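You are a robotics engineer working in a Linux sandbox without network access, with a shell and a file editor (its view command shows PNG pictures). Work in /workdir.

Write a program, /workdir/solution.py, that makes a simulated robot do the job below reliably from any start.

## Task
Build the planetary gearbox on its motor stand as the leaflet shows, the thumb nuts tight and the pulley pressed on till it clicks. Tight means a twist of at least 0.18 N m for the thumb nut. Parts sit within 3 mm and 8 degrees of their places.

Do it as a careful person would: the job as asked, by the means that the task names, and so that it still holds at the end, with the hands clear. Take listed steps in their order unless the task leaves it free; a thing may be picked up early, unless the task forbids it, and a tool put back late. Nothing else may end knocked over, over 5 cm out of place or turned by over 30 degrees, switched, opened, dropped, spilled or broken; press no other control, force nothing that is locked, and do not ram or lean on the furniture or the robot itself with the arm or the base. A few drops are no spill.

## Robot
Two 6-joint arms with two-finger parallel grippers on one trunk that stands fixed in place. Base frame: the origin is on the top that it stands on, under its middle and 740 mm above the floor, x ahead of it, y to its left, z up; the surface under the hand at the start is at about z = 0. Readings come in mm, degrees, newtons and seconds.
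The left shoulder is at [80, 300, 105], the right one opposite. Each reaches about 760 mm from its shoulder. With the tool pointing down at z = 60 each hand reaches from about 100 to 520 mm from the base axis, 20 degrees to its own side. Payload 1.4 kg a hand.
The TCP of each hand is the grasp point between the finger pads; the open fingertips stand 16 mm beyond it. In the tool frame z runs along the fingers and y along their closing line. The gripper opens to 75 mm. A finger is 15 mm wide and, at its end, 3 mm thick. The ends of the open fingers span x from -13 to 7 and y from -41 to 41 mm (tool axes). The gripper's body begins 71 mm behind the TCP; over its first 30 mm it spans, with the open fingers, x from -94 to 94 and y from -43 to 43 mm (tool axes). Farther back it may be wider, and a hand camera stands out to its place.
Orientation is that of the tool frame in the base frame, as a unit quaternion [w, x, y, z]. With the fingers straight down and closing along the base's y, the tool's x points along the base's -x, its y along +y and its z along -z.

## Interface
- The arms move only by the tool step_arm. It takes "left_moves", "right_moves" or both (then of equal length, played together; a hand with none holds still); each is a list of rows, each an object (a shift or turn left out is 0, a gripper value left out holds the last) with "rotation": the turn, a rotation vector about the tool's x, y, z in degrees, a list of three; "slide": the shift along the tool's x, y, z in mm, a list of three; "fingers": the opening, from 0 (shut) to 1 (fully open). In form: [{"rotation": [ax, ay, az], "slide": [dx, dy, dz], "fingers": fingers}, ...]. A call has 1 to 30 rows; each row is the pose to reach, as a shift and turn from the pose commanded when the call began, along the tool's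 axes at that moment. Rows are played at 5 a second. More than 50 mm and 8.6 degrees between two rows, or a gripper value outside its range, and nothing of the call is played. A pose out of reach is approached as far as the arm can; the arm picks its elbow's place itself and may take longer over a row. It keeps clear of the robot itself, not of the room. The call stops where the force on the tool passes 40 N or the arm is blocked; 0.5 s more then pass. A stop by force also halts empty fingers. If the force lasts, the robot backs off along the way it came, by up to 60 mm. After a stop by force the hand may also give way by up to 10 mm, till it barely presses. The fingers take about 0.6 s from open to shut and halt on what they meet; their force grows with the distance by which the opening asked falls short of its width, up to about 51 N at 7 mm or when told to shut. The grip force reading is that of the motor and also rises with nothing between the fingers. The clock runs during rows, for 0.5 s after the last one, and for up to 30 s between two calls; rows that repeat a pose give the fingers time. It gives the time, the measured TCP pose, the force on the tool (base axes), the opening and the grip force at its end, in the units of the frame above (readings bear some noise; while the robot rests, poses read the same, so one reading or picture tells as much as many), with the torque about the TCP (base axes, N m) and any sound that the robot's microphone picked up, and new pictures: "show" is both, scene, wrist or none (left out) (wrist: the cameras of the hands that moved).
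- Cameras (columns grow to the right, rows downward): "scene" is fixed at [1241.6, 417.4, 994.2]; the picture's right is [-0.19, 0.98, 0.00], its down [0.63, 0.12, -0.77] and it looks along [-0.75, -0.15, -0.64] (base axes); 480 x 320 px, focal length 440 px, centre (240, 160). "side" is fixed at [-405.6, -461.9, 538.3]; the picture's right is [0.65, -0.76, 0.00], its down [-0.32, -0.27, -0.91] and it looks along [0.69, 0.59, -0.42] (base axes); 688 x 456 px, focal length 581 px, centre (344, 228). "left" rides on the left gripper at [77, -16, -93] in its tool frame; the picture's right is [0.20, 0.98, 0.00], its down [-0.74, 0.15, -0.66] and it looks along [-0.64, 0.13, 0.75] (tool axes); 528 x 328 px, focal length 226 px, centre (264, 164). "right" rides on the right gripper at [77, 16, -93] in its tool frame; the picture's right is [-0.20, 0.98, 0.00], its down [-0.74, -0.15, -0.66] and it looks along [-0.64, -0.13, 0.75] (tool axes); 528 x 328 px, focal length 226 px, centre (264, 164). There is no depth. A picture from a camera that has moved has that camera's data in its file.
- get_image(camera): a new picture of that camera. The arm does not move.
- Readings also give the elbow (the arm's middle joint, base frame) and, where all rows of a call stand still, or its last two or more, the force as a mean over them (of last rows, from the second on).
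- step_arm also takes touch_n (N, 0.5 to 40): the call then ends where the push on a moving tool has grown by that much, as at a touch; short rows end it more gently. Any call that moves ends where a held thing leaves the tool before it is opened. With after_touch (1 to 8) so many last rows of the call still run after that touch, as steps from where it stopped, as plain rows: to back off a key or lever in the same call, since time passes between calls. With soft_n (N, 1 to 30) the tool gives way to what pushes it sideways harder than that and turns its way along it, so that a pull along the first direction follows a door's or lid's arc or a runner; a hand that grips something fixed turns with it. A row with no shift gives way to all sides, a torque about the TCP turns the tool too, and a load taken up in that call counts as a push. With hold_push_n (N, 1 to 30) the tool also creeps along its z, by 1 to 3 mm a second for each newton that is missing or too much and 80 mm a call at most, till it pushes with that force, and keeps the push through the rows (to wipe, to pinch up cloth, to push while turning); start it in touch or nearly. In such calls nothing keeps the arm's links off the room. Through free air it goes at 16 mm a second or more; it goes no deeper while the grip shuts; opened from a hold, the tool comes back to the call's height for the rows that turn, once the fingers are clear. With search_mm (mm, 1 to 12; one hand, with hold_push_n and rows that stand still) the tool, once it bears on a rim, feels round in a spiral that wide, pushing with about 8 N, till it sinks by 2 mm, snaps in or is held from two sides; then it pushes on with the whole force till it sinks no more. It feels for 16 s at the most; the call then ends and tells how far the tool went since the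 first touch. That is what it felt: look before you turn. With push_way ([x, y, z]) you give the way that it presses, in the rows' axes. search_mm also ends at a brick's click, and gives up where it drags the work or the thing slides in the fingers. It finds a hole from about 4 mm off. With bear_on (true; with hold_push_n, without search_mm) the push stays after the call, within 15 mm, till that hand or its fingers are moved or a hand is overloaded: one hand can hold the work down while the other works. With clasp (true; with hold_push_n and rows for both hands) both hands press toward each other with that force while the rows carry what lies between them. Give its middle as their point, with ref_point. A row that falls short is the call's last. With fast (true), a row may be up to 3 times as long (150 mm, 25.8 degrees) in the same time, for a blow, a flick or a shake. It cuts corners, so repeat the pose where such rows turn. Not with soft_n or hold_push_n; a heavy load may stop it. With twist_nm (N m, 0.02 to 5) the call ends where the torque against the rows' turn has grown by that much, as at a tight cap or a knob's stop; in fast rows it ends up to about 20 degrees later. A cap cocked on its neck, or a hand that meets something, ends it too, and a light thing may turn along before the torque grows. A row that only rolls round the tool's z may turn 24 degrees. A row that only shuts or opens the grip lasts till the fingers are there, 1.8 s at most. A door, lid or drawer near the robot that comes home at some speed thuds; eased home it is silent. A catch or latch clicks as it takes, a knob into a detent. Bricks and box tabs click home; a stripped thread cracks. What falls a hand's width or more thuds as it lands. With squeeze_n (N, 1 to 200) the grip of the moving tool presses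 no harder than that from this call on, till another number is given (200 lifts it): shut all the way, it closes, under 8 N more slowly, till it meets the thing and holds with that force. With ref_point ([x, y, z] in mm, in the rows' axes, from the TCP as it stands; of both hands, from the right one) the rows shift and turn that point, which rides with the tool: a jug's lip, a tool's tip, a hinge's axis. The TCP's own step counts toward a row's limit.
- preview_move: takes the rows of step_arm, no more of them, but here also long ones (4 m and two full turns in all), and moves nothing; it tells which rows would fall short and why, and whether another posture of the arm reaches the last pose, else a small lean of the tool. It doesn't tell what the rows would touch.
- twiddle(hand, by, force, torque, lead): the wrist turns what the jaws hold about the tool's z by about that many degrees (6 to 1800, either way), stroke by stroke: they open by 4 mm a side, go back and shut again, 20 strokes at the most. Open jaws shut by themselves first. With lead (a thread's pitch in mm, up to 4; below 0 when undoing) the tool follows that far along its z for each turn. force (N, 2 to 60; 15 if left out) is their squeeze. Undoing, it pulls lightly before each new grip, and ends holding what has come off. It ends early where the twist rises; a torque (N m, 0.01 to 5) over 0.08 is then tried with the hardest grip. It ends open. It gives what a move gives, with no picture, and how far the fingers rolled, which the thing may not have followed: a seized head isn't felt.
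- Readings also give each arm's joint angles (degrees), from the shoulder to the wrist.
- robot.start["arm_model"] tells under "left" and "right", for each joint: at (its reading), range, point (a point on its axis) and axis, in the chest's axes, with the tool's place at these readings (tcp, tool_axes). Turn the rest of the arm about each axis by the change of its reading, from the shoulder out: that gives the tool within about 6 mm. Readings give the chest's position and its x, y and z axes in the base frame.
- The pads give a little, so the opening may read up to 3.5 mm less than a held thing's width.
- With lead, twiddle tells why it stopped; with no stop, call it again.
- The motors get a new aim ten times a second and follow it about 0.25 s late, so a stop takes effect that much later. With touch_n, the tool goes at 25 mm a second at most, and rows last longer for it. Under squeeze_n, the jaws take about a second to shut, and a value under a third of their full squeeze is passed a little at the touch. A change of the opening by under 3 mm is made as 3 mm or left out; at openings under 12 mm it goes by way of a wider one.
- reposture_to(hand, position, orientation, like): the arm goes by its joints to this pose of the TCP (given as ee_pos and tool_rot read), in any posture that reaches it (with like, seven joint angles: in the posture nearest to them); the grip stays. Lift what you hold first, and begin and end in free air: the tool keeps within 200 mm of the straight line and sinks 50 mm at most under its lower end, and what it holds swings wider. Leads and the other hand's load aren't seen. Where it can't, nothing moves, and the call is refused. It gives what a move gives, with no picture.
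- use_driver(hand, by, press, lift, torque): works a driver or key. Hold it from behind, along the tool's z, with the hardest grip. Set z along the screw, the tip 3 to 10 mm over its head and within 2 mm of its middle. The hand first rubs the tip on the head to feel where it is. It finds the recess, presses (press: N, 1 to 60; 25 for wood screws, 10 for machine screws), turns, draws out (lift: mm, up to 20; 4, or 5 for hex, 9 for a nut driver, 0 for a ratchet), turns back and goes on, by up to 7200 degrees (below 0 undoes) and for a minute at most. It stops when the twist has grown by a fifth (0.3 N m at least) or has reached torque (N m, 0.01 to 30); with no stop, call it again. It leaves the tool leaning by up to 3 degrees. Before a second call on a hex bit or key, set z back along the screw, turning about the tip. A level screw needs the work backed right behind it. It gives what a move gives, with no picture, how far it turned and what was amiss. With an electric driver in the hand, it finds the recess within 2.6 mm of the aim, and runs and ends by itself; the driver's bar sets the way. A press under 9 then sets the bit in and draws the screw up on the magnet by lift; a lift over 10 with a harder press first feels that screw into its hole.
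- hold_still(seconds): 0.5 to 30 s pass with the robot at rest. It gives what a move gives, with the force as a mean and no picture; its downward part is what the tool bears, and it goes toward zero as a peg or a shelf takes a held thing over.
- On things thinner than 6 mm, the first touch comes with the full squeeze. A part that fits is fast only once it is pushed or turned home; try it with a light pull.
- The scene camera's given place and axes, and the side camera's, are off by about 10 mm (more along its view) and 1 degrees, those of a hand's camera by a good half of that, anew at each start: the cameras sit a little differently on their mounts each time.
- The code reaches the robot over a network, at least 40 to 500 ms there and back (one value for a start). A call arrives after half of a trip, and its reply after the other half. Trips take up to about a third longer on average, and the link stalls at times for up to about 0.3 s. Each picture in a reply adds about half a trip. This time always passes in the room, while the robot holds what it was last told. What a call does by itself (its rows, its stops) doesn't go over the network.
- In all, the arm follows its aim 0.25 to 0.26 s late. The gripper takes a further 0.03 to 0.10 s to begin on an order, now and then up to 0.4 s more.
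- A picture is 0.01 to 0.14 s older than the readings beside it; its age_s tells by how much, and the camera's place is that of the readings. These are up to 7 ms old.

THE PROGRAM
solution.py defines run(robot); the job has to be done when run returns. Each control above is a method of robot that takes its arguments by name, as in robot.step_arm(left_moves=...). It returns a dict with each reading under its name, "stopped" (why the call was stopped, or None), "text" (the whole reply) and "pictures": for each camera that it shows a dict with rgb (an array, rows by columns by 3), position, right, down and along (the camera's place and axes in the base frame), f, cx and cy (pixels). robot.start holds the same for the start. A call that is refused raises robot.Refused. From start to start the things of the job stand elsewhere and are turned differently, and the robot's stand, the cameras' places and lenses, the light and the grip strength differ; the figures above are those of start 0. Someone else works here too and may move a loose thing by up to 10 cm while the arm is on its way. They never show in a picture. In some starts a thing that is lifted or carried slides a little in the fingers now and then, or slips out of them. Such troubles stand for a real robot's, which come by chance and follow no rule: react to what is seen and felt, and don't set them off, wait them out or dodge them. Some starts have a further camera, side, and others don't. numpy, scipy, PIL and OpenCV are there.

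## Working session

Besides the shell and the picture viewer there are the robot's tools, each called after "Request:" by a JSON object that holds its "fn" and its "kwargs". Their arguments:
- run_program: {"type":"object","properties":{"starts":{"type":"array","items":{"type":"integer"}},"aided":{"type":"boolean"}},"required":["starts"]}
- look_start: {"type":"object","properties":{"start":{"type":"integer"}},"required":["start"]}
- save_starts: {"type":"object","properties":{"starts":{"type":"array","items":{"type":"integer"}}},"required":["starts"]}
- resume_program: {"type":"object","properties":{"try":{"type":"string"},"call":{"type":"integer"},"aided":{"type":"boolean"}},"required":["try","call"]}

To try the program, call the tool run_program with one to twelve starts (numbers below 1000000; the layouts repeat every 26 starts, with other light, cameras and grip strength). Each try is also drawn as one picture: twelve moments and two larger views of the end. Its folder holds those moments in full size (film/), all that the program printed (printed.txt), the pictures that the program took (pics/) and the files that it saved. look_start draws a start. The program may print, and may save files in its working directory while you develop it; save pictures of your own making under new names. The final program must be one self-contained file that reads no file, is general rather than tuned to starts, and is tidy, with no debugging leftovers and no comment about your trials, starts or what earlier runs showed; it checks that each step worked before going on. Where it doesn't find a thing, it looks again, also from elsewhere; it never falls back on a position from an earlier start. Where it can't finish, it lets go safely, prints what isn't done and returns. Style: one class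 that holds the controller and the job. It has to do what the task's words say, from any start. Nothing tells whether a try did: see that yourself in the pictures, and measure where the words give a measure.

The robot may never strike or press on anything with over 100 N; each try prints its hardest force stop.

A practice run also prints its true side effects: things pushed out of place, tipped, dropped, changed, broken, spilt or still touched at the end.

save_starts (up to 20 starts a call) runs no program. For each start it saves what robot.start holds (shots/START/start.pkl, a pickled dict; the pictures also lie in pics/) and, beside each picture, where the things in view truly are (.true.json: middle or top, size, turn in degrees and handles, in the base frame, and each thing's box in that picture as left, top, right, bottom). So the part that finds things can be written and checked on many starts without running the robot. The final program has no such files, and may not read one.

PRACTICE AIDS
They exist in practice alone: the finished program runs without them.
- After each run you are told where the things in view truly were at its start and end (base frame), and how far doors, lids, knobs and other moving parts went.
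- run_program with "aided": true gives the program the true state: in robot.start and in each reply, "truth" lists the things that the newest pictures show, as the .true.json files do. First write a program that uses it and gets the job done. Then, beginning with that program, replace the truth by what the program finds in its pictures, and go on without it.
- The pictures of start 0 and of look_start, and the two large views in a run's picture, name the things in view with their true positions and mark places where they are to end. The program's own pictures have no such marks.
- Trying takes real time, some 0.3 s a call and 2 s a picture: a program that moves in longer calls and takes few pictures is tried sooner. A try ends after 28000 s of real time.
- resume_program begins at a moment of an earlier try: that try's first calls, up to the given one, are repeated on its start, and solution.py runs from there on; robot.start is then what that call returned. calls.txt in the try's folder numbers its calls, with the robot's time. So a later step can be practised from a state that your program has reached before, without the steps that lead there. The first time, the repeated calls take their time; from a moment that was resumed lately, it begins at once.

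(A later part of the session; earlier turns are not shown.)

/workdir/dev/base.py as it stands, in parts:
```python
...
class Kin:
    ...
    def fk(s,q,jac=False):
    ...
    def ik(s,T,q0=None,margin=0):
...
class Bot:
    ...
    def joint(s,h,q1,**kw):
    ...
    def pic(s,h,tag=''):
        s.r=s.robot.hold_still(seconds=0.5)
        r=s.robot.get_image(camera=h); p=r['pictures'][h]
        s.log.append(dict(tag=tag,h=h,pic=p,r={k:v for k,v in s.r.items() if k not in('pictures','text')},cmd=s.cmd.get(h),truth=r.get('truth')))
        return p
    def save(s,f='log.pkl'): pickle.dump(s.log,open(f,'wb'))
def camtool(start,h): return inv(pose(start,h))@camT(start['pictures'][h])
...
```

Request:
{"fn": "run_program", "kwargs": {"starts": [1]}}

```text
start 1: the program ran to its end; ended at 31 s after 31 calls; force stops 0; side effects: none; picture: runs/005_start1/film.png
truly, at the start (base frame, mm): gearbox motor stand middle [331.0, 153.0, 61.0], turned 114.0 degrees; planet carrier middle [253.0, 536.0, 12.0], turned 26.0 degrees; sun gear middle [206.0, 160.0, 7.0], turned 91.0 degrees; planet gear middle [135.0, -35.0, 7.0], turned -115.0 degrees; planet gear middle [149.0, -220.0, 7.0], turned -5.0 degrees; planet gear middle [449.0, -128.0, 7.0], turned 22.0 degrees; ring gear middle [473.0, 332.0, 12.0], turned -104.0 degrees; geared carrier plate middle [418.0, 656.0, 12.0], turned -168.0 degrees; planet carrier middle [386.0, 472.0, 12.0], turned 170.0 degrees; planet gear middle [325.0, 299.0, 7.0], turned -119.0 degrees; planet gear middle [121.0, 42.0, 7.0], turned -85.0 degrees; planet gear middle [494.0, -19.0, 7.0], turned -109.0 degrees; ring gear middle [257.0, 397.0, 12.0], turned -179.0 degrees; output plate middle [244.0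, 664.0, 18.0], turned 148.0 degrees; gearbox cover middle [385.0, -25.0, 7.0], turned -87.0 degrees; ball bearing middle [49.0, -90.0, 5.0], turned -70.0 degrees
truly, at the end (base frame, mm): gearbox motor stand middle [331.0, 153.0, 61.0], turned 114.0 degrees; planet carrier middle [253.0, 536.0, 12.0], turned 26.0 degrees; sun gear middle [206.0, 160.0, 7.0], turned 91.0 degrees; planet gear middle [135.0, -35.0, 7.0], turned -115.0 degrees; planet gear middle [149.0, -220.0, 7.0], turned -5.0 degrees; planet gear middle [449.0, -128.0, 7.0], turned 22.0 degrees; ring gear middle [473.0, 332.0, 12.0], turned -104.0 degrees; geared carrier plate middle [418.0, 656.0, 12.0], turned -168.0 degrees; planet carrier middle [386.0, 472.0, 12.0], turned 170.0 degrees; planet gear middle [121.0, 42.0, 7.0], turned -85.0 degrees; planet gear middle [494.0, -19.0, 7.0], turned -109.0 degrees; ring gear middle [257.0, 397.0, 12.0], turned -179.0 degrees; output plate middle [244.0, 664.0, 18.0], turned 148.0 degrees; gearbox cover middle [385.0, -25.0, 7.0], turned -87.0 degrees; ball bearing middle [49.0, -90.0, 5.0], turned -70.0 degrees; thumb nut middle [282.0, -133.0, 7.0], turned 178.0 degrees
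[-0.9  -0.05  0.43]
[-13.27  18.72  57.83  66.06  81.33 -17.  ] 0.0022422368572744384 clear 168.03806205441447 [502.51 389.11 241.34]
[ 0.37 -1.02  1.27  0.54  0.57  0.5 ] [-6.41 -3.35 -1.41] [-0.03  0.88  0.49]
[-13.35  55.65  13.74  60.06 109.95 -56.06] 0.01364163698855827 clear 39.06194762404101 [631.65 534.85 229.41]
[-0.05 -3.95  7.06 -3.06 -0.75  0.36] [-2.61 -2.06  2.63] [-0.68 -0.29 -0.27]
[  1.48  55.21  13.75  64.98 121.36 -45.7 ] 0.017662284016993164 clear 39.08872025642382 [639.16 406.85 229.51]
[-0.18 -2.51  3.95 -2.28 -0.56 -0.4 ] [-0.61  1.22  6.01] [-0.11 -0.7  -0.38]
[ 18.57  60.95  13.74  58.67 144.71 -53.37] 0.024519371203007966 clear 40.10902230655243 [647.27 281.24 233.41]
[-0.07 -4.95  9.16 -3.97 -0.71  0.37] [-2.83  0.7   0.54] [-0.58  0.15 -0.23]
[ 3.4  36.44 54.77 50.2  89.28 -1.14] 0.00015537063922800386 clear 38.05346982294413 [607.46 266.01 144.43]
[ 0.2   1.26 -0.47  0.3   0.52 -0.56] [ 1.59 -0.2  -8.83] [ 0.8   0.97 -0.27]
[-11.74  37.48  52.8   52.21  81.12 -14.48] 0.0019606829801700047 clear 38.04394260956029 [599.93 394.51 144.4 ]
[ 0.54  0.02 -0.1  -0.21  0.88  0.68] [ 1.69 -2.58  1.06] [ 0.37 -0.17  0.56]
[-25.5   58.49  13.74  72.29  74.87 -27.99] 0.0038070378565520056 clear 38.03572534603878 [592.4  523.29 144.38]
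[ 0.4  -3.49  4.76 -2.79  0.63  0.69] [ 0.49 -2.3  11.34] [ 0.72 -1.24  0.54]
[-25.68  30.65  76.71  37.37  74.2  -27.51] 0.003791561531873618 clear 58.036765205743905 [543.17 498.93  85.57]
[0.28 0.95 1.39 0.43 0.7  0.21] [ -6.77  -3.91 -17.54] [-0.78  2.81  0.23]
[-12.51  23.59  87.55  31.43  81.15 -15.68] 0.0020931739476638075 clear 58.04094966356278 [549.44 391.88  85.57]
[-0.29  0.71 -0.15  0.47 -0.65 -0.62] [-1.22  0.7  -5.63] [-0.35  0.87 -0.62]
[ 1.4  22.49 89.34 29.65 88.27 -2.99] 0.00039871326987246127 clear 58.051282664048 [555.72 284.64  85.61]
[-0.5   1.01 -0.54  0.75 -0.87 -0.91] [-0.48  2.24 -6.02] [-0.2   1.2  -0.79]
```

```bash
cd /workdir; cat > dev/sheet.py <<'E'
import sys, cv2, numpy as np, glob
def sheet(ims,out,cols=3,scale=1,rot=False):
    ims=[cv2.rotate(i,cv2.ROTATE_180) if rot else i for i in ims]
    ims=[cv2.resize(i,None,fx=scale,fy=scale,interpolation=cv2.INTER_CUBIC) for i in ims]
    H=max(i.shape[0] for i in ims); W=max(i.shape[1] for i in ims)
    ims=[cv2.copyMakeBorder(i,0,H-i.shape[0],0,W-i.shape[1],cv2.BORDER_CONSTANT) for i in ims]
    while len(ims)%cols: ims.append(ims[0]*0)
    cv2.imwrite(out,np.vstack([np.hstack(ims[j:j+cols]) for j in range(0,len(ims),cols)]))
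if __name__=='__main__':
    out=sys.argv[1]; cols=int(sys.argv[2]); sc=float(sys.argv[3]); rot=int(sys.argv[4])
    sheet([cv2.imread(f) for f in sys.argv[5:]],out,cols,sc,rot)
E
ls runs/005_start1/pics/*.png; python3 dev/sheet.py view/a.png 2 1.8 1 $(ls runs/005_start1/pics/0*_left.png | sed -n 3,8p);  python3 dev/sheet.py view/b.png 2 1.8 1 $(ls runs/005_start1/pics/0*_left.png | sed -n '2p;9,11p')
```

```text
runs/005_start1/pics/000_left.png
runs/005_start1/pics/000_right.png
runs/005_start1/pics/000_scene.png
runs/005_start1/pics/000_side.png
runs/005_start1/pics/004_left.png
runs/005_start1/pics/008_left.png
runs/005_start1/pics/011_left.png
runs/005_start1/pics/015_left.png
runs/005_start1/pics/019_left.png
runs/005_start1/pics/022_left.png
runs/005_start1/pics/026_left.png
runs/005_start1/pics/029_left.png
runs/005_start1/pics/033_left.png
runs/005_start1/pics/036_left.png
```

View /workdir/view/a.png

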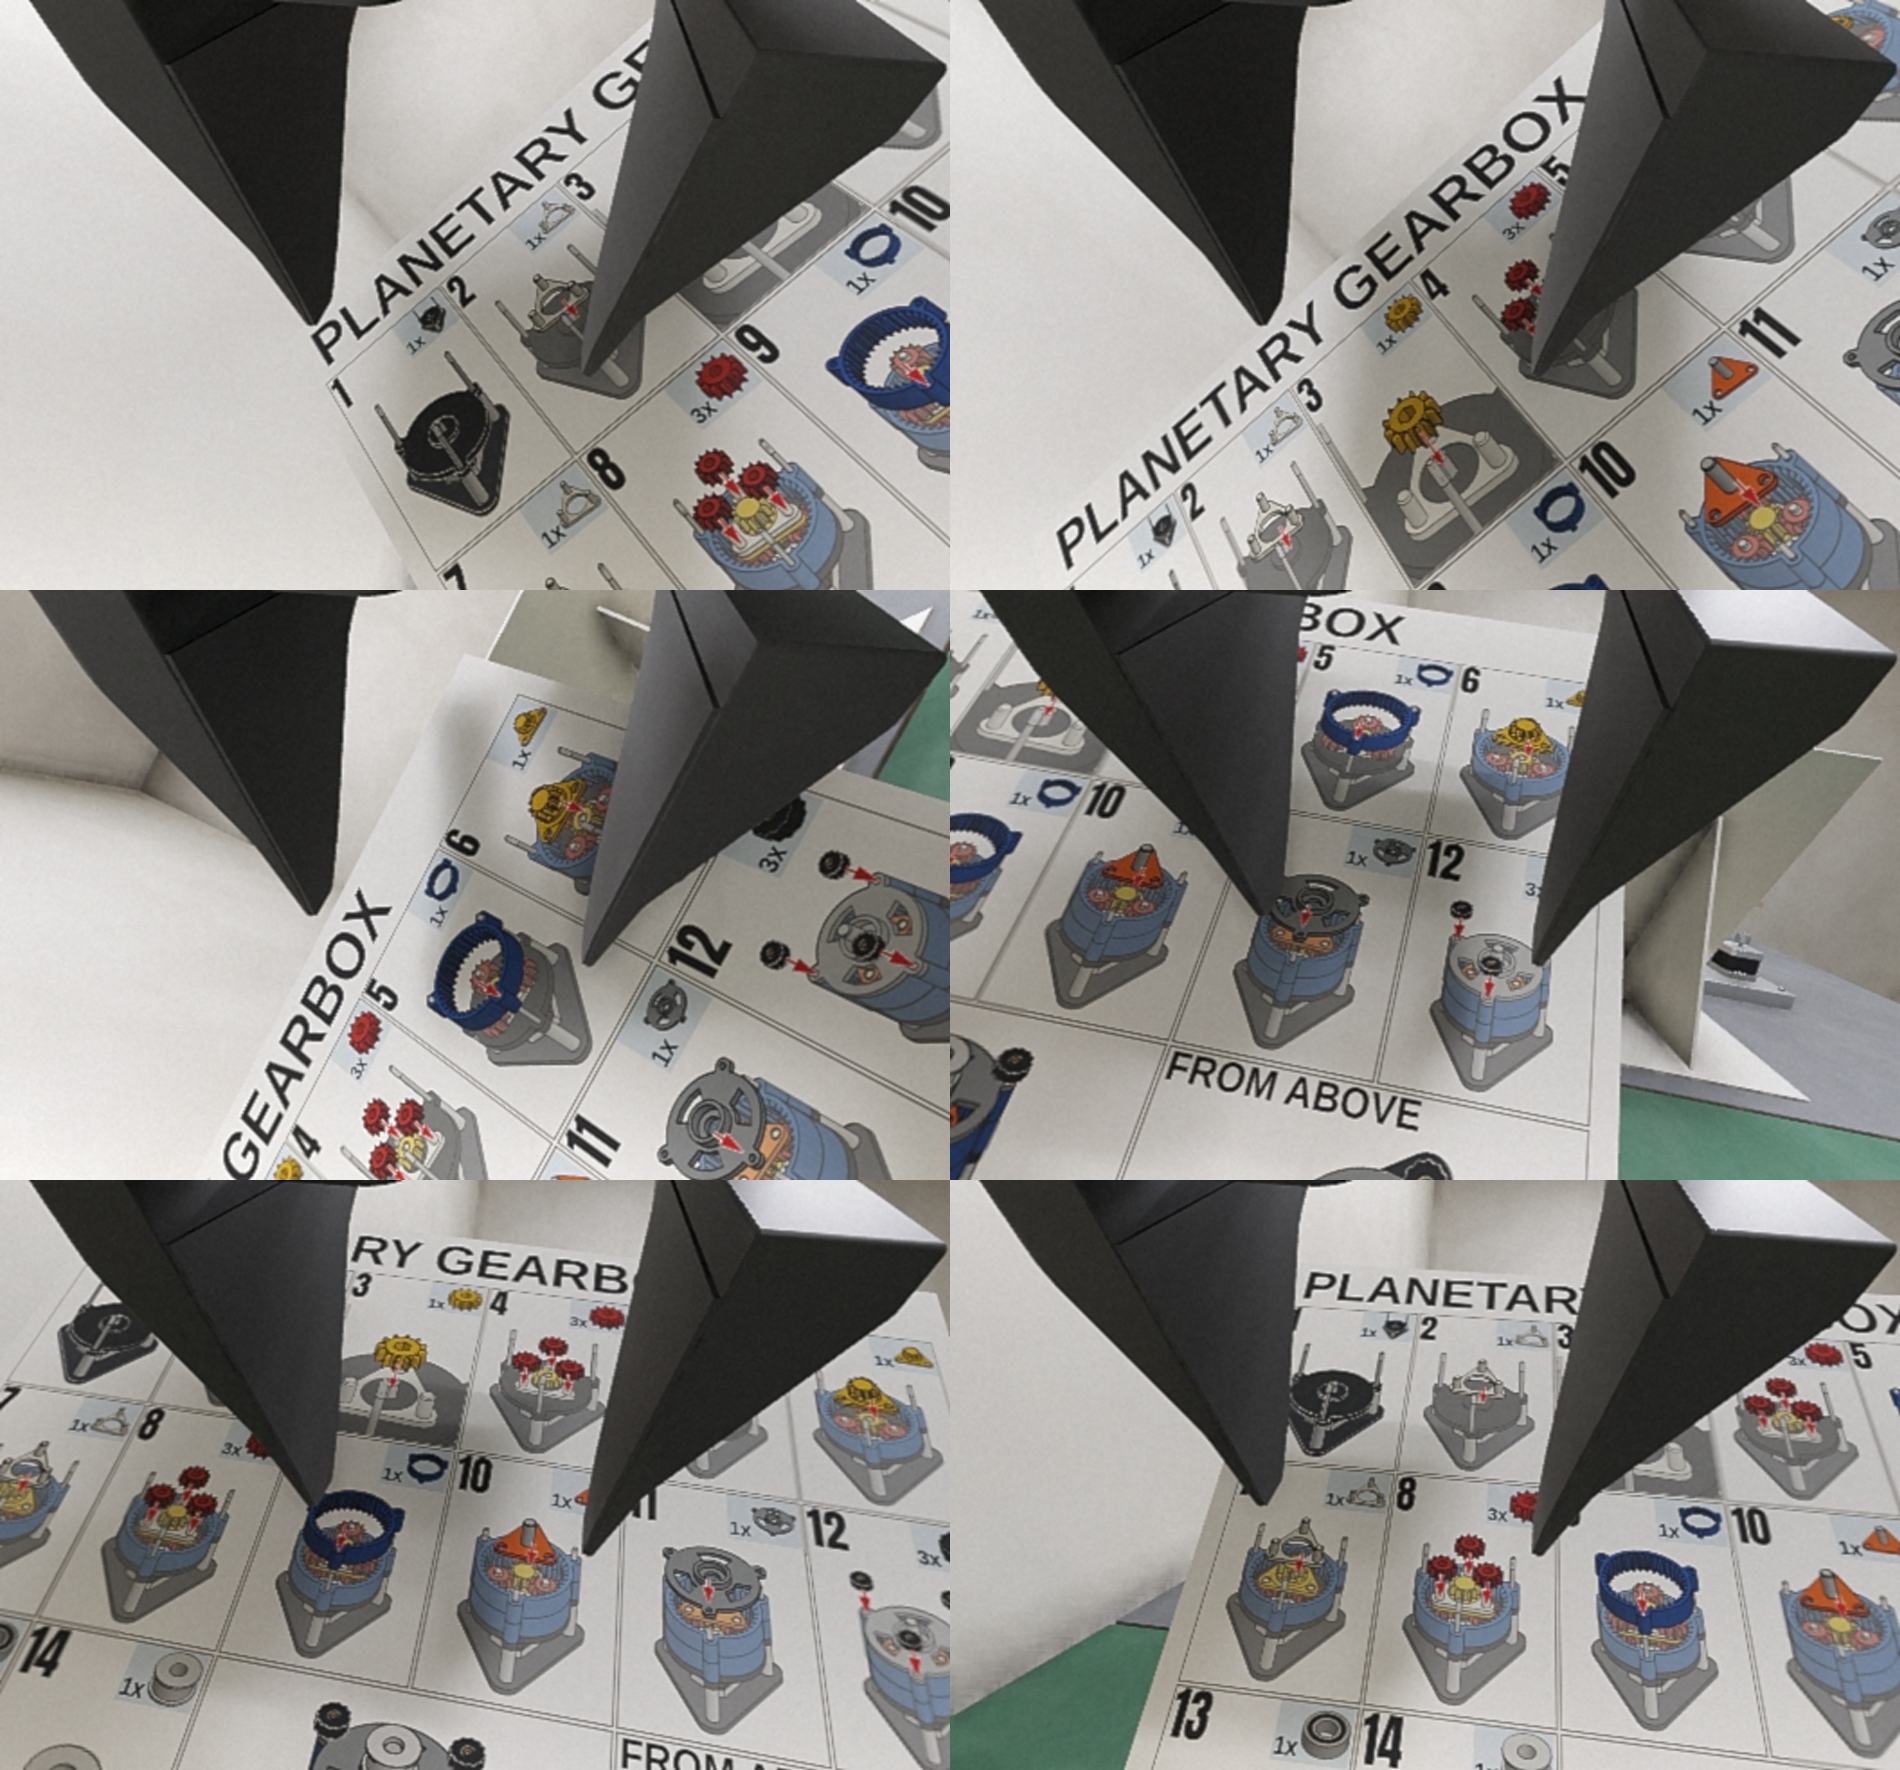

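View /workdir/view/b.png

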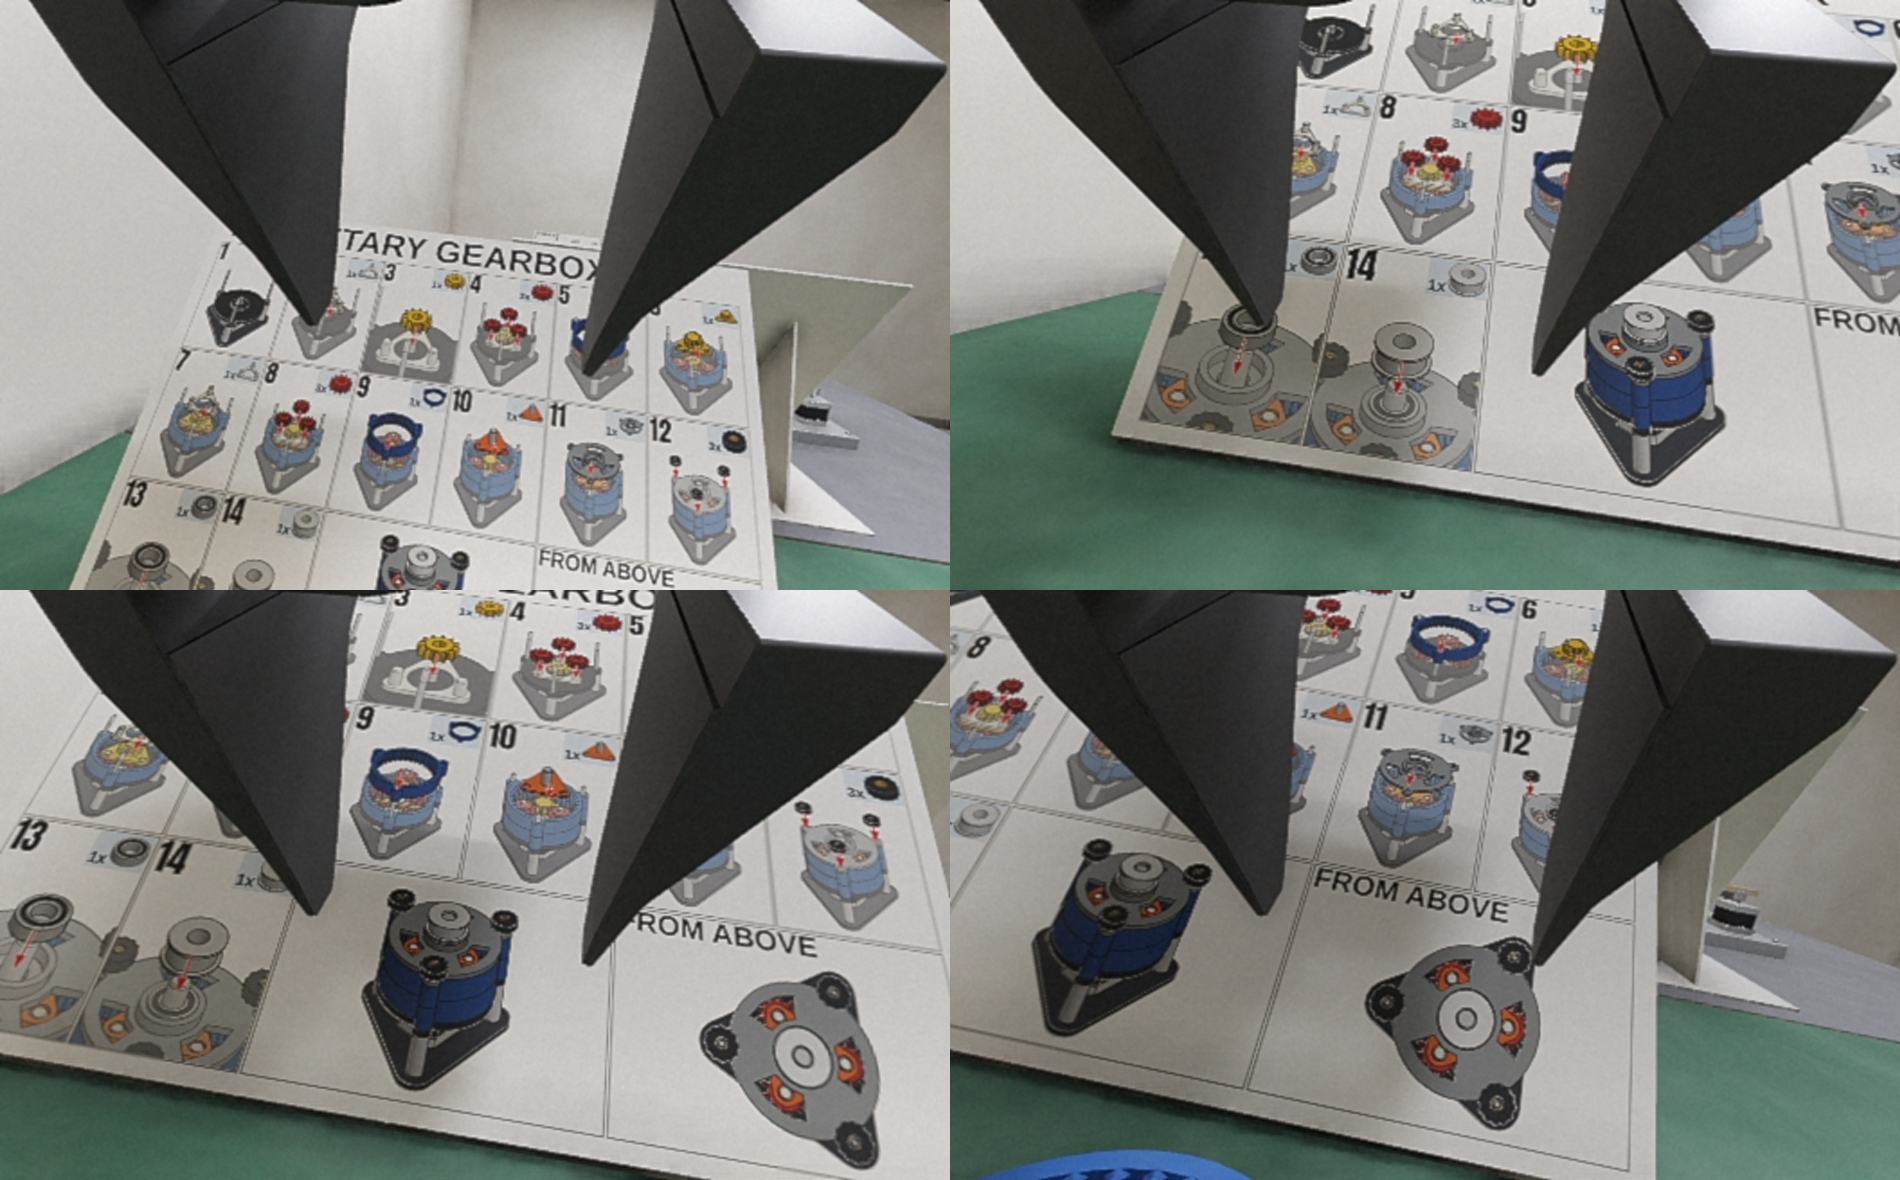

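```bash
cd /workdir; cat >> dev/base.py <<'E'

def hit(p,u,v,z=0):
    r=p['along']+p['right']*(u-p['cx'])/p['f']+p['down']*(v-p['cy'])/p['f']
    return p['position']+r*(z-p['position'][2])/r[2]
def hand_pts(X):
    return np.array([[0,-41,16],[0,41,16],[-94,43,-71],[-94,-43,-71],[94,43,-71],[94,-43,-71],X[:3,3]+[10,0,15]])
def view_q(k,X,P,elev,dist,az=None,pix=(0,-80),q0=None,zmin=35):
    """camera sees P at pixel offset pix from the centre, from elevation elev"""
    ray=np.array([pix[0],pix[1],226.4]); ray/=np.linalg.norm(ray); H=hand_pts(X)
    base=k.pt[0][:2]; a0=np.degrees(np.arctan2(*(np.array(P[:2])-base)[::-1]))
    a=np.radians(a0+(az or 0)); e=np.radians(elev)
    d=np.array([np.cos(a)*np.cos(e),np.sin(a)*np.cos(e),-np.sin(e)])
    def f(q):
        T=k.fk(q); C=T@X
        z=(H@T[:3,:3].T+T[:3,3])[:,2]
        return np.r_[C[:3,3]-(P-d*dist),200*(C[:3,:3]@ray-d),0.3*(q[4]-90),5*np.minimum(z-zmin,0)]
    q0=np.array([a0*k.ax[0][2],20,90,60,90,0.]); lo=k.rng[:,0]+3; hi=k.rng[:,1]-3; lo[2]=20
    r=least_squares(f,np.clip(q0,lo+.1,hi-.1),bounds=(lo,hi))
    return r.x,np.linalg.norm(r.fun[:6])
def lift_q(k,q,z=190):
    q=q.copy()
    def f(x):
        T=k.fk(np.r_[q[0],x,q[4:]]); return np.r_[T[2,3]-z,0.3*(T[:2,3]-T0[:2,3]),0.5*(x.sum()-q[1:4].sum())]
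    T0=k.fk(q)
    if T0[2,3]>z: return q
    lo=k.rng[1:4,0]+3; hi=k.rng[1:4,1]-3; lo[1]=20
    q[1:4]=least_squares(f,np.clip(q[1:4],lo+.1,hi-.1),bounds=(lo,hi)).x
    return q
def via(b,h,q,**kw):
    k=b.kin[h]; q0,_=k.ik(b.cmd[h],b.q(h))
    b.joint(h,lift_q(k,q0)); b.joint(h,lift_q(k,q)); return b.joint(h,q,**kw)
E
python3 - <<'E'
import sys; sys.path.insert(0,'dev')
from base import *
d=pickle.load(open('shots/1/start.pkl','rb'))
p=d['pictures']['side']
for n,uv in dict(pulley=(517,137),nut=(511,94),nut2=(491,181),nut3=(433,198),cover=(426,151),pl=(460,112)).items(): print(n,hit(p,*uv,8))
E
cat > solution.py <<'E'
import sys; sys.path.insert(0,'/workdir/dev')
from base import *
def run(robot):
    b=Bot(robot)
    todo=[('left','carrier',(253,536,10)),('left','output',(244,664,15)),('left','geared',(418,656,12)),('left','ring',(257,397,12)),('left','planet',(325,299,7)),('left','sun',(206,160,7)),('left','stand',(331,153,70)),
      ('right','cover',(385,-25,7)),('right','planet',(449,-128,7)),('right','pulley',(352,-222,10)),('right','nut',(282,-133,7)),('right','bearing',(49,-90,5))]
    for h,name,P in todo:
        k=b.kin[h]; X=camtool(robot.start,h); P=np.array(P,float)
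        if name=='cover': via(b,'left',np.array([-30,0,80,70,90,0.]))
        views=[(80,135,0),(65,135,60),(65,135,-60),(25,130,0)]
        if name=='stand': views=[(75,200,0),(60,200,50),(60,200,-50),(35,200,0),(10,190,0)]
        if name in('ring','cover'): views=[(70,160,0),(60,160,60),(60,160,-60),(30,160,0)]
        if name=='bearing' : views=[(80,135,0),(65,135,-60),(45,130,0)]
        for el,dist,az in views:
            q,e=view_q(k,X,P,el,dist,az,pix=(0,-95) if name not in('stand','ring','cover') else (0,-60),zmin=40 if name!='stand' else 60)
            print(name,el,q,round(e,1),k.fk(q)[:3,3])
            via(b,h,q); b.pic(h,name)
    b.save()
E
```

```text
pulley [ 362.31 -225.37    8.  ]
nut [ 460.08 -251.75    8.  ]
nut2 [ 286.49 -137.24    8.  ]
nut3 [287.01 -12.04   8.  ]
cover [388.85 -33.59   8.  ]
pl [ 452.33 -132.62    8.  ]
```

Request:
{"fn": "run_program", "kwargs": {"starts": [1], "aided": true}}

```text
start 1: the program crashed; ended at 63 s after 47 calls; force stops 0; side effects: none; picture: runs/006_start1/film.png
truly, at the start (base frame, mm): gearbox motor stand middle [331.0, 153.0, 61.0], turned 114.0 degrees; planet carrier middle [253.0, 536.0, 12.0], turned 26.0 degrees; sun gear middle [206.0, 160.0, 7.0], turned 91.0 degrees; planet gear middle [135.0, -35.0, 7.0], turned -115.0 degrees; planet gear middle [149.0, -220.0, 7.0], turned -5.0 degrees; planet gear middle [449.0, -128.0, 7.0], turned 22.0 degrees; ring gear middle [473.0, 332.0, 12.0], turned -104.0 degrees; geared carrier plate middle [418.0, 656.0, 12.0], turned -168.0 degrees; planet carrier middle [386.0, 472.0, 12.0], turned 170.0 degrees; planet gear middle [325.0, 299.0, 7.0], turned -119.0 degrees; planet gear middle [121.0, 42.0, 7.0], turned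 -85.0 degrees; planet gear middle [494.0, -19.0, 7.0], turned -109.0 degrees; ring gear middle [257.0, 397.0, 12.0], turned -179.0 degrees; output plate middle [244.0, 664.0, 18.0], turned 148.0 degrees; gearbox cover middle [385.0, -25.0, 7.0], turned -87.0 degrees; ball bearing middle [49.0, -90.0, 5.0], turned -70.0 degrees
truly, at the end (base frame, mm): gearbox motor stand middle [331.0, 153.0, 61.0], turned 114.0 degrees; planet carrier middle [253.0, 536.0, 12.0], turned 26.0 degrees; sun gear middle [206.0, 160.0, 7.0], turned 91.0 degrees; planet gear middle [135.0, -35.0, 7.0], turned -115.0 degrees; planet gear middle [149.0, -220.0, 7.0], turned -5.0 degrees; planet gear middle [449.0, -128.0, 7.0], turned 22.0 degrees; ring gear middle [473.0, 332.0, 12.0], turned -104.0 degrees; geared carrier plate middle [418.0, 656.0, 12.0], turned -168.0 degrees; planet carrier middle [386.0, 472.0, 12.0], turned 170.0 degrees; planet gear middle [325.0, 299.0, 7.0], turned -119.0 degrees; planet gear middle [121.0, 42.0, 7.0], turned -85.0 degrees; planet gear middle [494.0, -19.0, 7.0], turned -109.0 degrees; ring gear middle [257.0, 397.0, 12.0], turned -179.0 degrees; output plate middle [244.0, 664.0, 18.0], turned 148.0 degrees; gearbox cover middle [385.0, -25.0, 7.0], turned -87.0 degrees; ball bearing middle [49.0, -90.0, 5.0], turned -70.0 degrees
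carrier 80 [-47.21  34.23  77.46  75.32  91.8  -14.78] 15.0 [283.55 565.7   55.59]
carrier 65 [-58.74  13.87 103.94  56.78  95.13  43.36] 6.0 [238.58 564.74  55.76]
carrier 65 [-42.72  14.35 103.3   58.65  83.56 -60.2 ] 6.0 [285.08 534.12  55.76]
carrier 25 [-54.45 -19.93 146.19   7.03  84.41  -5.3 ] 2.8 [248.74 543.15  60.17]
output 80 [-75.59  52.39  45.56  85.    77.84  26.84] 19.4 [219.53 701.84  61.6 ]
STOP stopped in row 4 (left hand): the arm was blocked (forearm on something outside); the commanded pose is now the measured one
output 65 [-69.37  37.28  69.91  67.94  94.9   45.07] 1.5 [224.24 688.38  55.86]
STOP stopped in row 4 (left hand): the arm was blocked; the commanded pose is now the measured one
output 65 [-56.95  37.69  69.2   69.88  83.9  -62.14] 1.5 [274.98 668.92  55.86]
output 25 [-63.32   3.98 125.31   4.02  88.76  -8.15] 0.2 [242.23 668.33  63.  ]
geared 80 [-60.44  62.32  28.41  85.    72.12  60.17] 28.2 [379.89 686.66  62.97]
STOP stopped in row 4 (left hand): the arm was blocked (forearm on something outside); the commanded pose is now the measured one
geared 65 [-51.47  62.61  23.62  85.    93.88  56.53] 8.1 [396.28 681.53  59.17]
STOP stopped in row 1 (left hand): the arm was blocked (forearm on something outside); the commanded pose is now the measured one
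Traceback (most recent call last):
  File "solution.py", line 17, in run
    via(b,h,q); b.pic(h,name)
    ~~~^^^^^^^
  File "/workdir/dev/base.py", line 136, in via
    b.joint(h,lift_q(k,q0)); b.joint(h,lift_q(k,q)); return b.joint(h,q,**kw)
                             ~~~~~~~^^^^^^^^^^^^^^^
  File "/workdir/dev/base.py", line 90, in joint
    return s.play(h,Ts[1:],**kw)
           ~~~~~~^^^^^^^^^^^^^^^
  File "/workdir/dev/base.py", line 79, in play
    r=s.rows(h,Ts[i:i+20],**kw,**({'show':show} if show and last else {}))
  File "/workdir/dev/base.py", line 65, in rows
    s.r=s.robot.step_arm(**{h+'_moves':rows},**kw)
        ~~~~~~~~~~~~~~~~^^^^^^^^^^^^^^^^^^^^^^^^^^
Refused: row 1 steps farther than a row can; nothing moved
```

View /workdir/runs/006_start1/film.png

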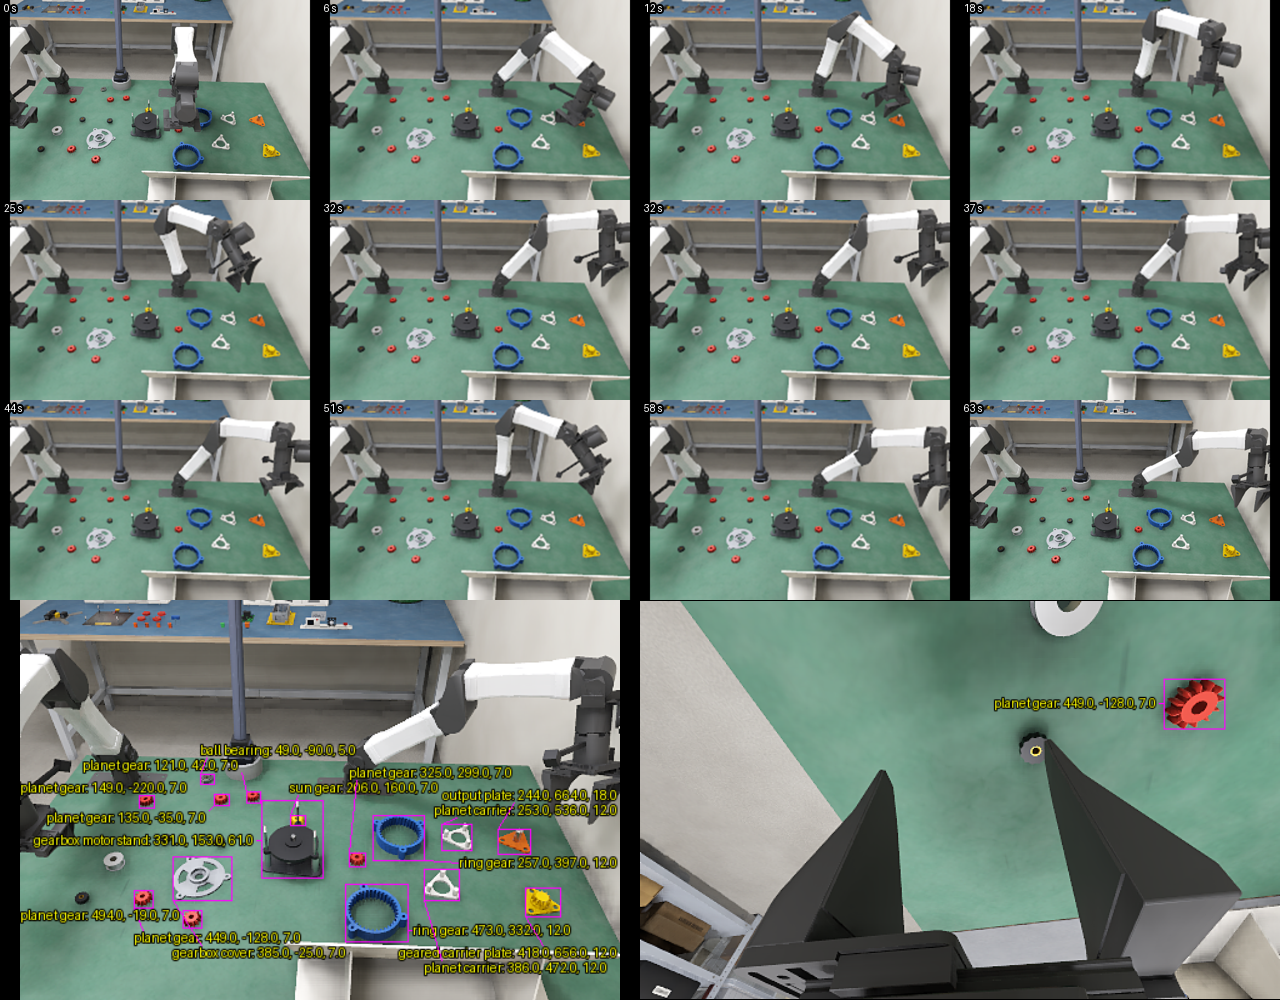

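```bash
cd /workdir; python3 dev/sheet.py view/a.png 3 1.25 1 $(ls runs/006_start1/pics/0*_left.png | sed -n 2,10p)
```

```text
(no output)
```

View /workdir/view/a.png

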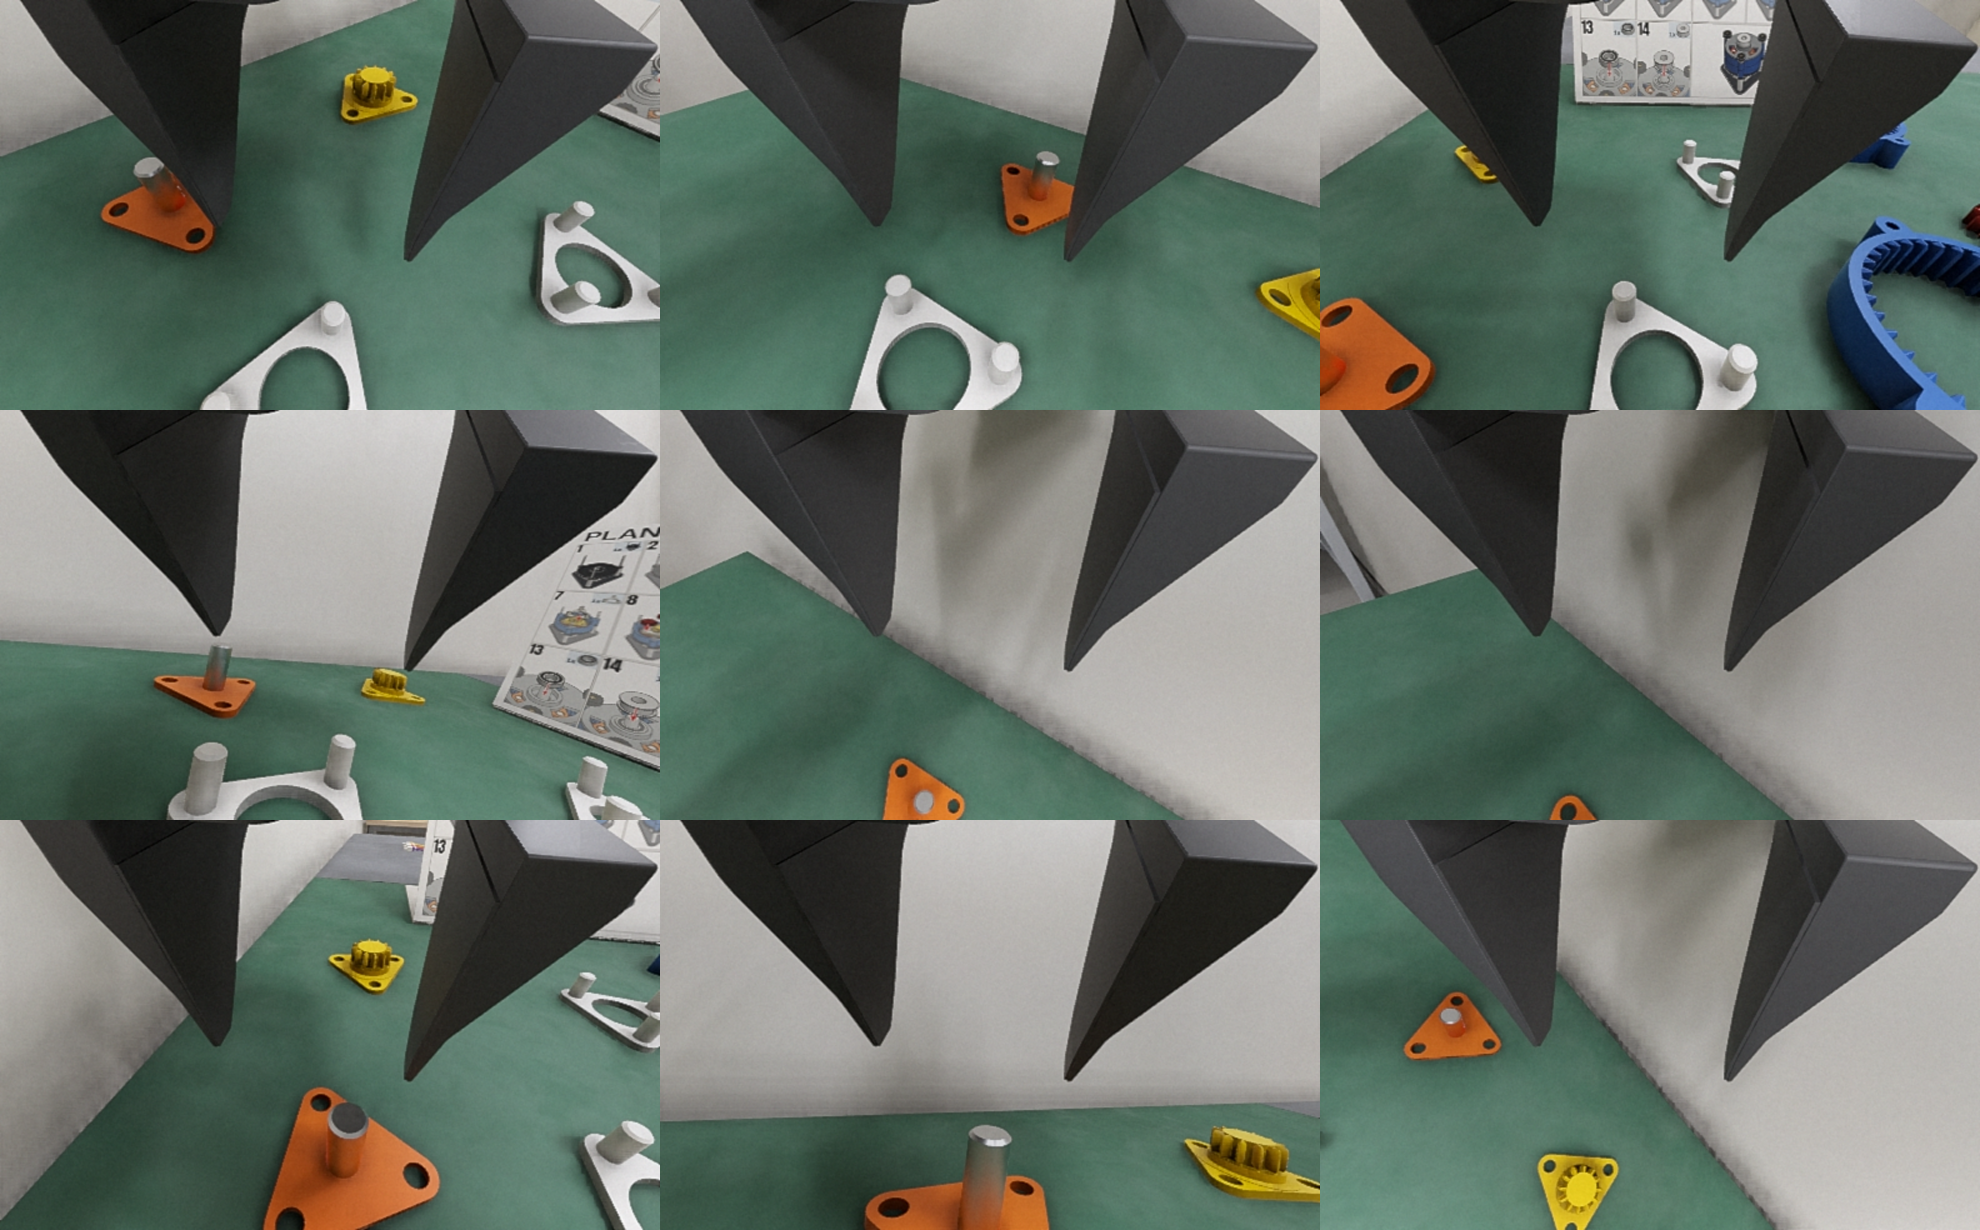

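```bash
cd /workdir; python3 - <<'E'
import json,glob
for i in (1,2,11,14,23):
    T={}
    for f in glob.glob(f'shots/{i}/pics/*.true.json'):
        for t in json.load(open(f))['things']: T[(t['name'],tuple(t['centre']))]=t
    print(i,[(t['name'],t['centre'][:2]) for t in T.values() if t['name']!='planet gear'])
    for t in T.values():
        if t['name']=='thumb nut': print(t)
E
cat > solution.py <<'E'
import sys; sys.path.insert(0,'/workdir/dev')
from base import *
def run(robot):
    b=Bot(robot)
    tr=robot.start['truth']; st=[t for t in tr if 'stand' in t['name']][0]['centre']
    def near(n,P): return min([t['centre'] for t in tr if t['name']==n],key=lambda c:np.hypot(c[0]-P[0],c[1]-P[1]))
    if st[0]==331:
      todo=[('left','ring',(257,397,12)),('left','planet',(325,299,7)),('left','sun',(206,160,7)),('left','stand',(331,153,70)),
      ('right','cover',(385,-25,7)),('right','planet',(449,-128,7)),('right','pulley',(358,-221,10)),('right','nut',(282,-133,7))]
    elif st[0]==379:
      todo=[('left','output',near('output plate',(0,0))),('left','carrier',near('planet carrier',(190,440))),('left','bearing',near('ball bearing',(0,0)))]
    else:
      todo=[('left','geared',near('geared carrier plate',(0,0))),('left','stand',(st[0],st[1],70))]
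    for h,name,P in todo:
        k=b.kin[h]; X=camtool(robot.start,h); P=np.array(P,float)
        if name=='cover': via(b,'left',np.array([-30,0,80,70,90,0.]))
        views=[(80,140,0),(65,135,60),(65,135,-60),(25,130,0)]
        if name=='stand': views=[(75,210,0),(60,200,50),(60,200,-50),(35,200,0),(10,190,0)]
        if name in('ring','cover'): views=[(70,160,0),(60,160,60),(60,160,-60),(30,160,0)]
        if name=='bearing': views=[(80,140,20),(60,135,-50),(35,130,-20)]
        if name=='geared': views=[(80,140,0),(65,135,50),(65,135,-50),(40,130,0)]
        for el,dist,az in views:
            q,e=view_q(k,X,P,el,dist,az,pix=(0,-55) if name not in('stand','ring','cover') else (0,-30),zmin=42 if name!='stand' else 60)
            print(name,el,q,round(e,1),k.fk(q)[:3,3])
            via(b,h,q); b.pic(h,name)
            b.save()
E
```

```text
1 [('gearbox motor stand', [331.0, 153.0]), ('planet carrier', [253.0, 536.0]), ('sun gear', [206.0, 160.0]), ('ring gear', [473.0, 332.0]), ('geared carrier plate', [418.0, 656.0]), ('planet carrier', [386.0, 472.0]), ('ring gear', [257.0, 397.0]), ('output plate', [244.0, 664.0]), ('gearbox cover', [385.0, -25.0]), ('ball bearing', [49.0, -90.0])]
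2 [('gearbox motor stand', [379.0, 89.0]), ('planet carrier', [192.0, 438.0]), ('sun gear', [584.0, -141.0]), ('ring gear', [448.0, 252.0]), ('geared carrier plate', [465.0, 469.0]), ('planet carrier', [297.0, 508.0]), ('ring gear', [274.0, 246.0]), ('output plate', [311.0, 398.0]), ('gearbox cover', [467.0, -325.0]), ('ball bearing', [261.0, 84.0])]
11 [('gearbox motor stand', [328.0, 76.0]), ('planet carrier', [323.0, 580.0]), ('sun gear', [203.0, -378.0]), ('ring gear', [381.0, 241.0]), ('geared carrier plate', [188.0, 311.0]), ('planet carrier', [289.0, 371.0]), ('ring gear', [115.0, 138.0]), ('gearbox cover', [475.0, -179.0]), ('ball bearing', [306.0, -74.0]), ('thumb nut', [350.0, -315.0])]
{'name': 'thumb nut', 'centre': [350.0, -315.0, 7.0], 'size': [25.0, 25.0, 14.0], 'yaw': -90.0, 'tilt': 0, 'foot_top_z': [0.0, 14.0]}
14 [('gearbox motor stand', [395.0, 227.0]), ('planet carrier', [382.0, 539.0]), ('sun gear', [644.0, 35.0]), ('ring gear', [430.0, 401.0]), ('geared carrier plate', [216.0, 255.0]), ('planet carrier', [481.0, 534.0]), ('ring gear', [283.0, 391.0]), ('output plate', [141.0, 428.0]), ('gearbox cover', [343.0, 65.0]), ('ball bearing', [163.0, -43.0])]
23 [('gearbox motor stand', [362.0, 30.0]), ('planet carrier', [671.0, 55.0]), ('sun gear', [-32.0, -100.0]), ('ring gear', [528.0, -73.0]), ('geared carrier plate', [639.0, 273.0]), ('planet carrier', [756.0, -46.0]), ('ring gear', [541.0, 67.0]), ('output plate', [384.0, 195.0]), ('gearbox cover', [192.0, -83.0]), ('ball bearing', [-97.0, -8.0])]
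```

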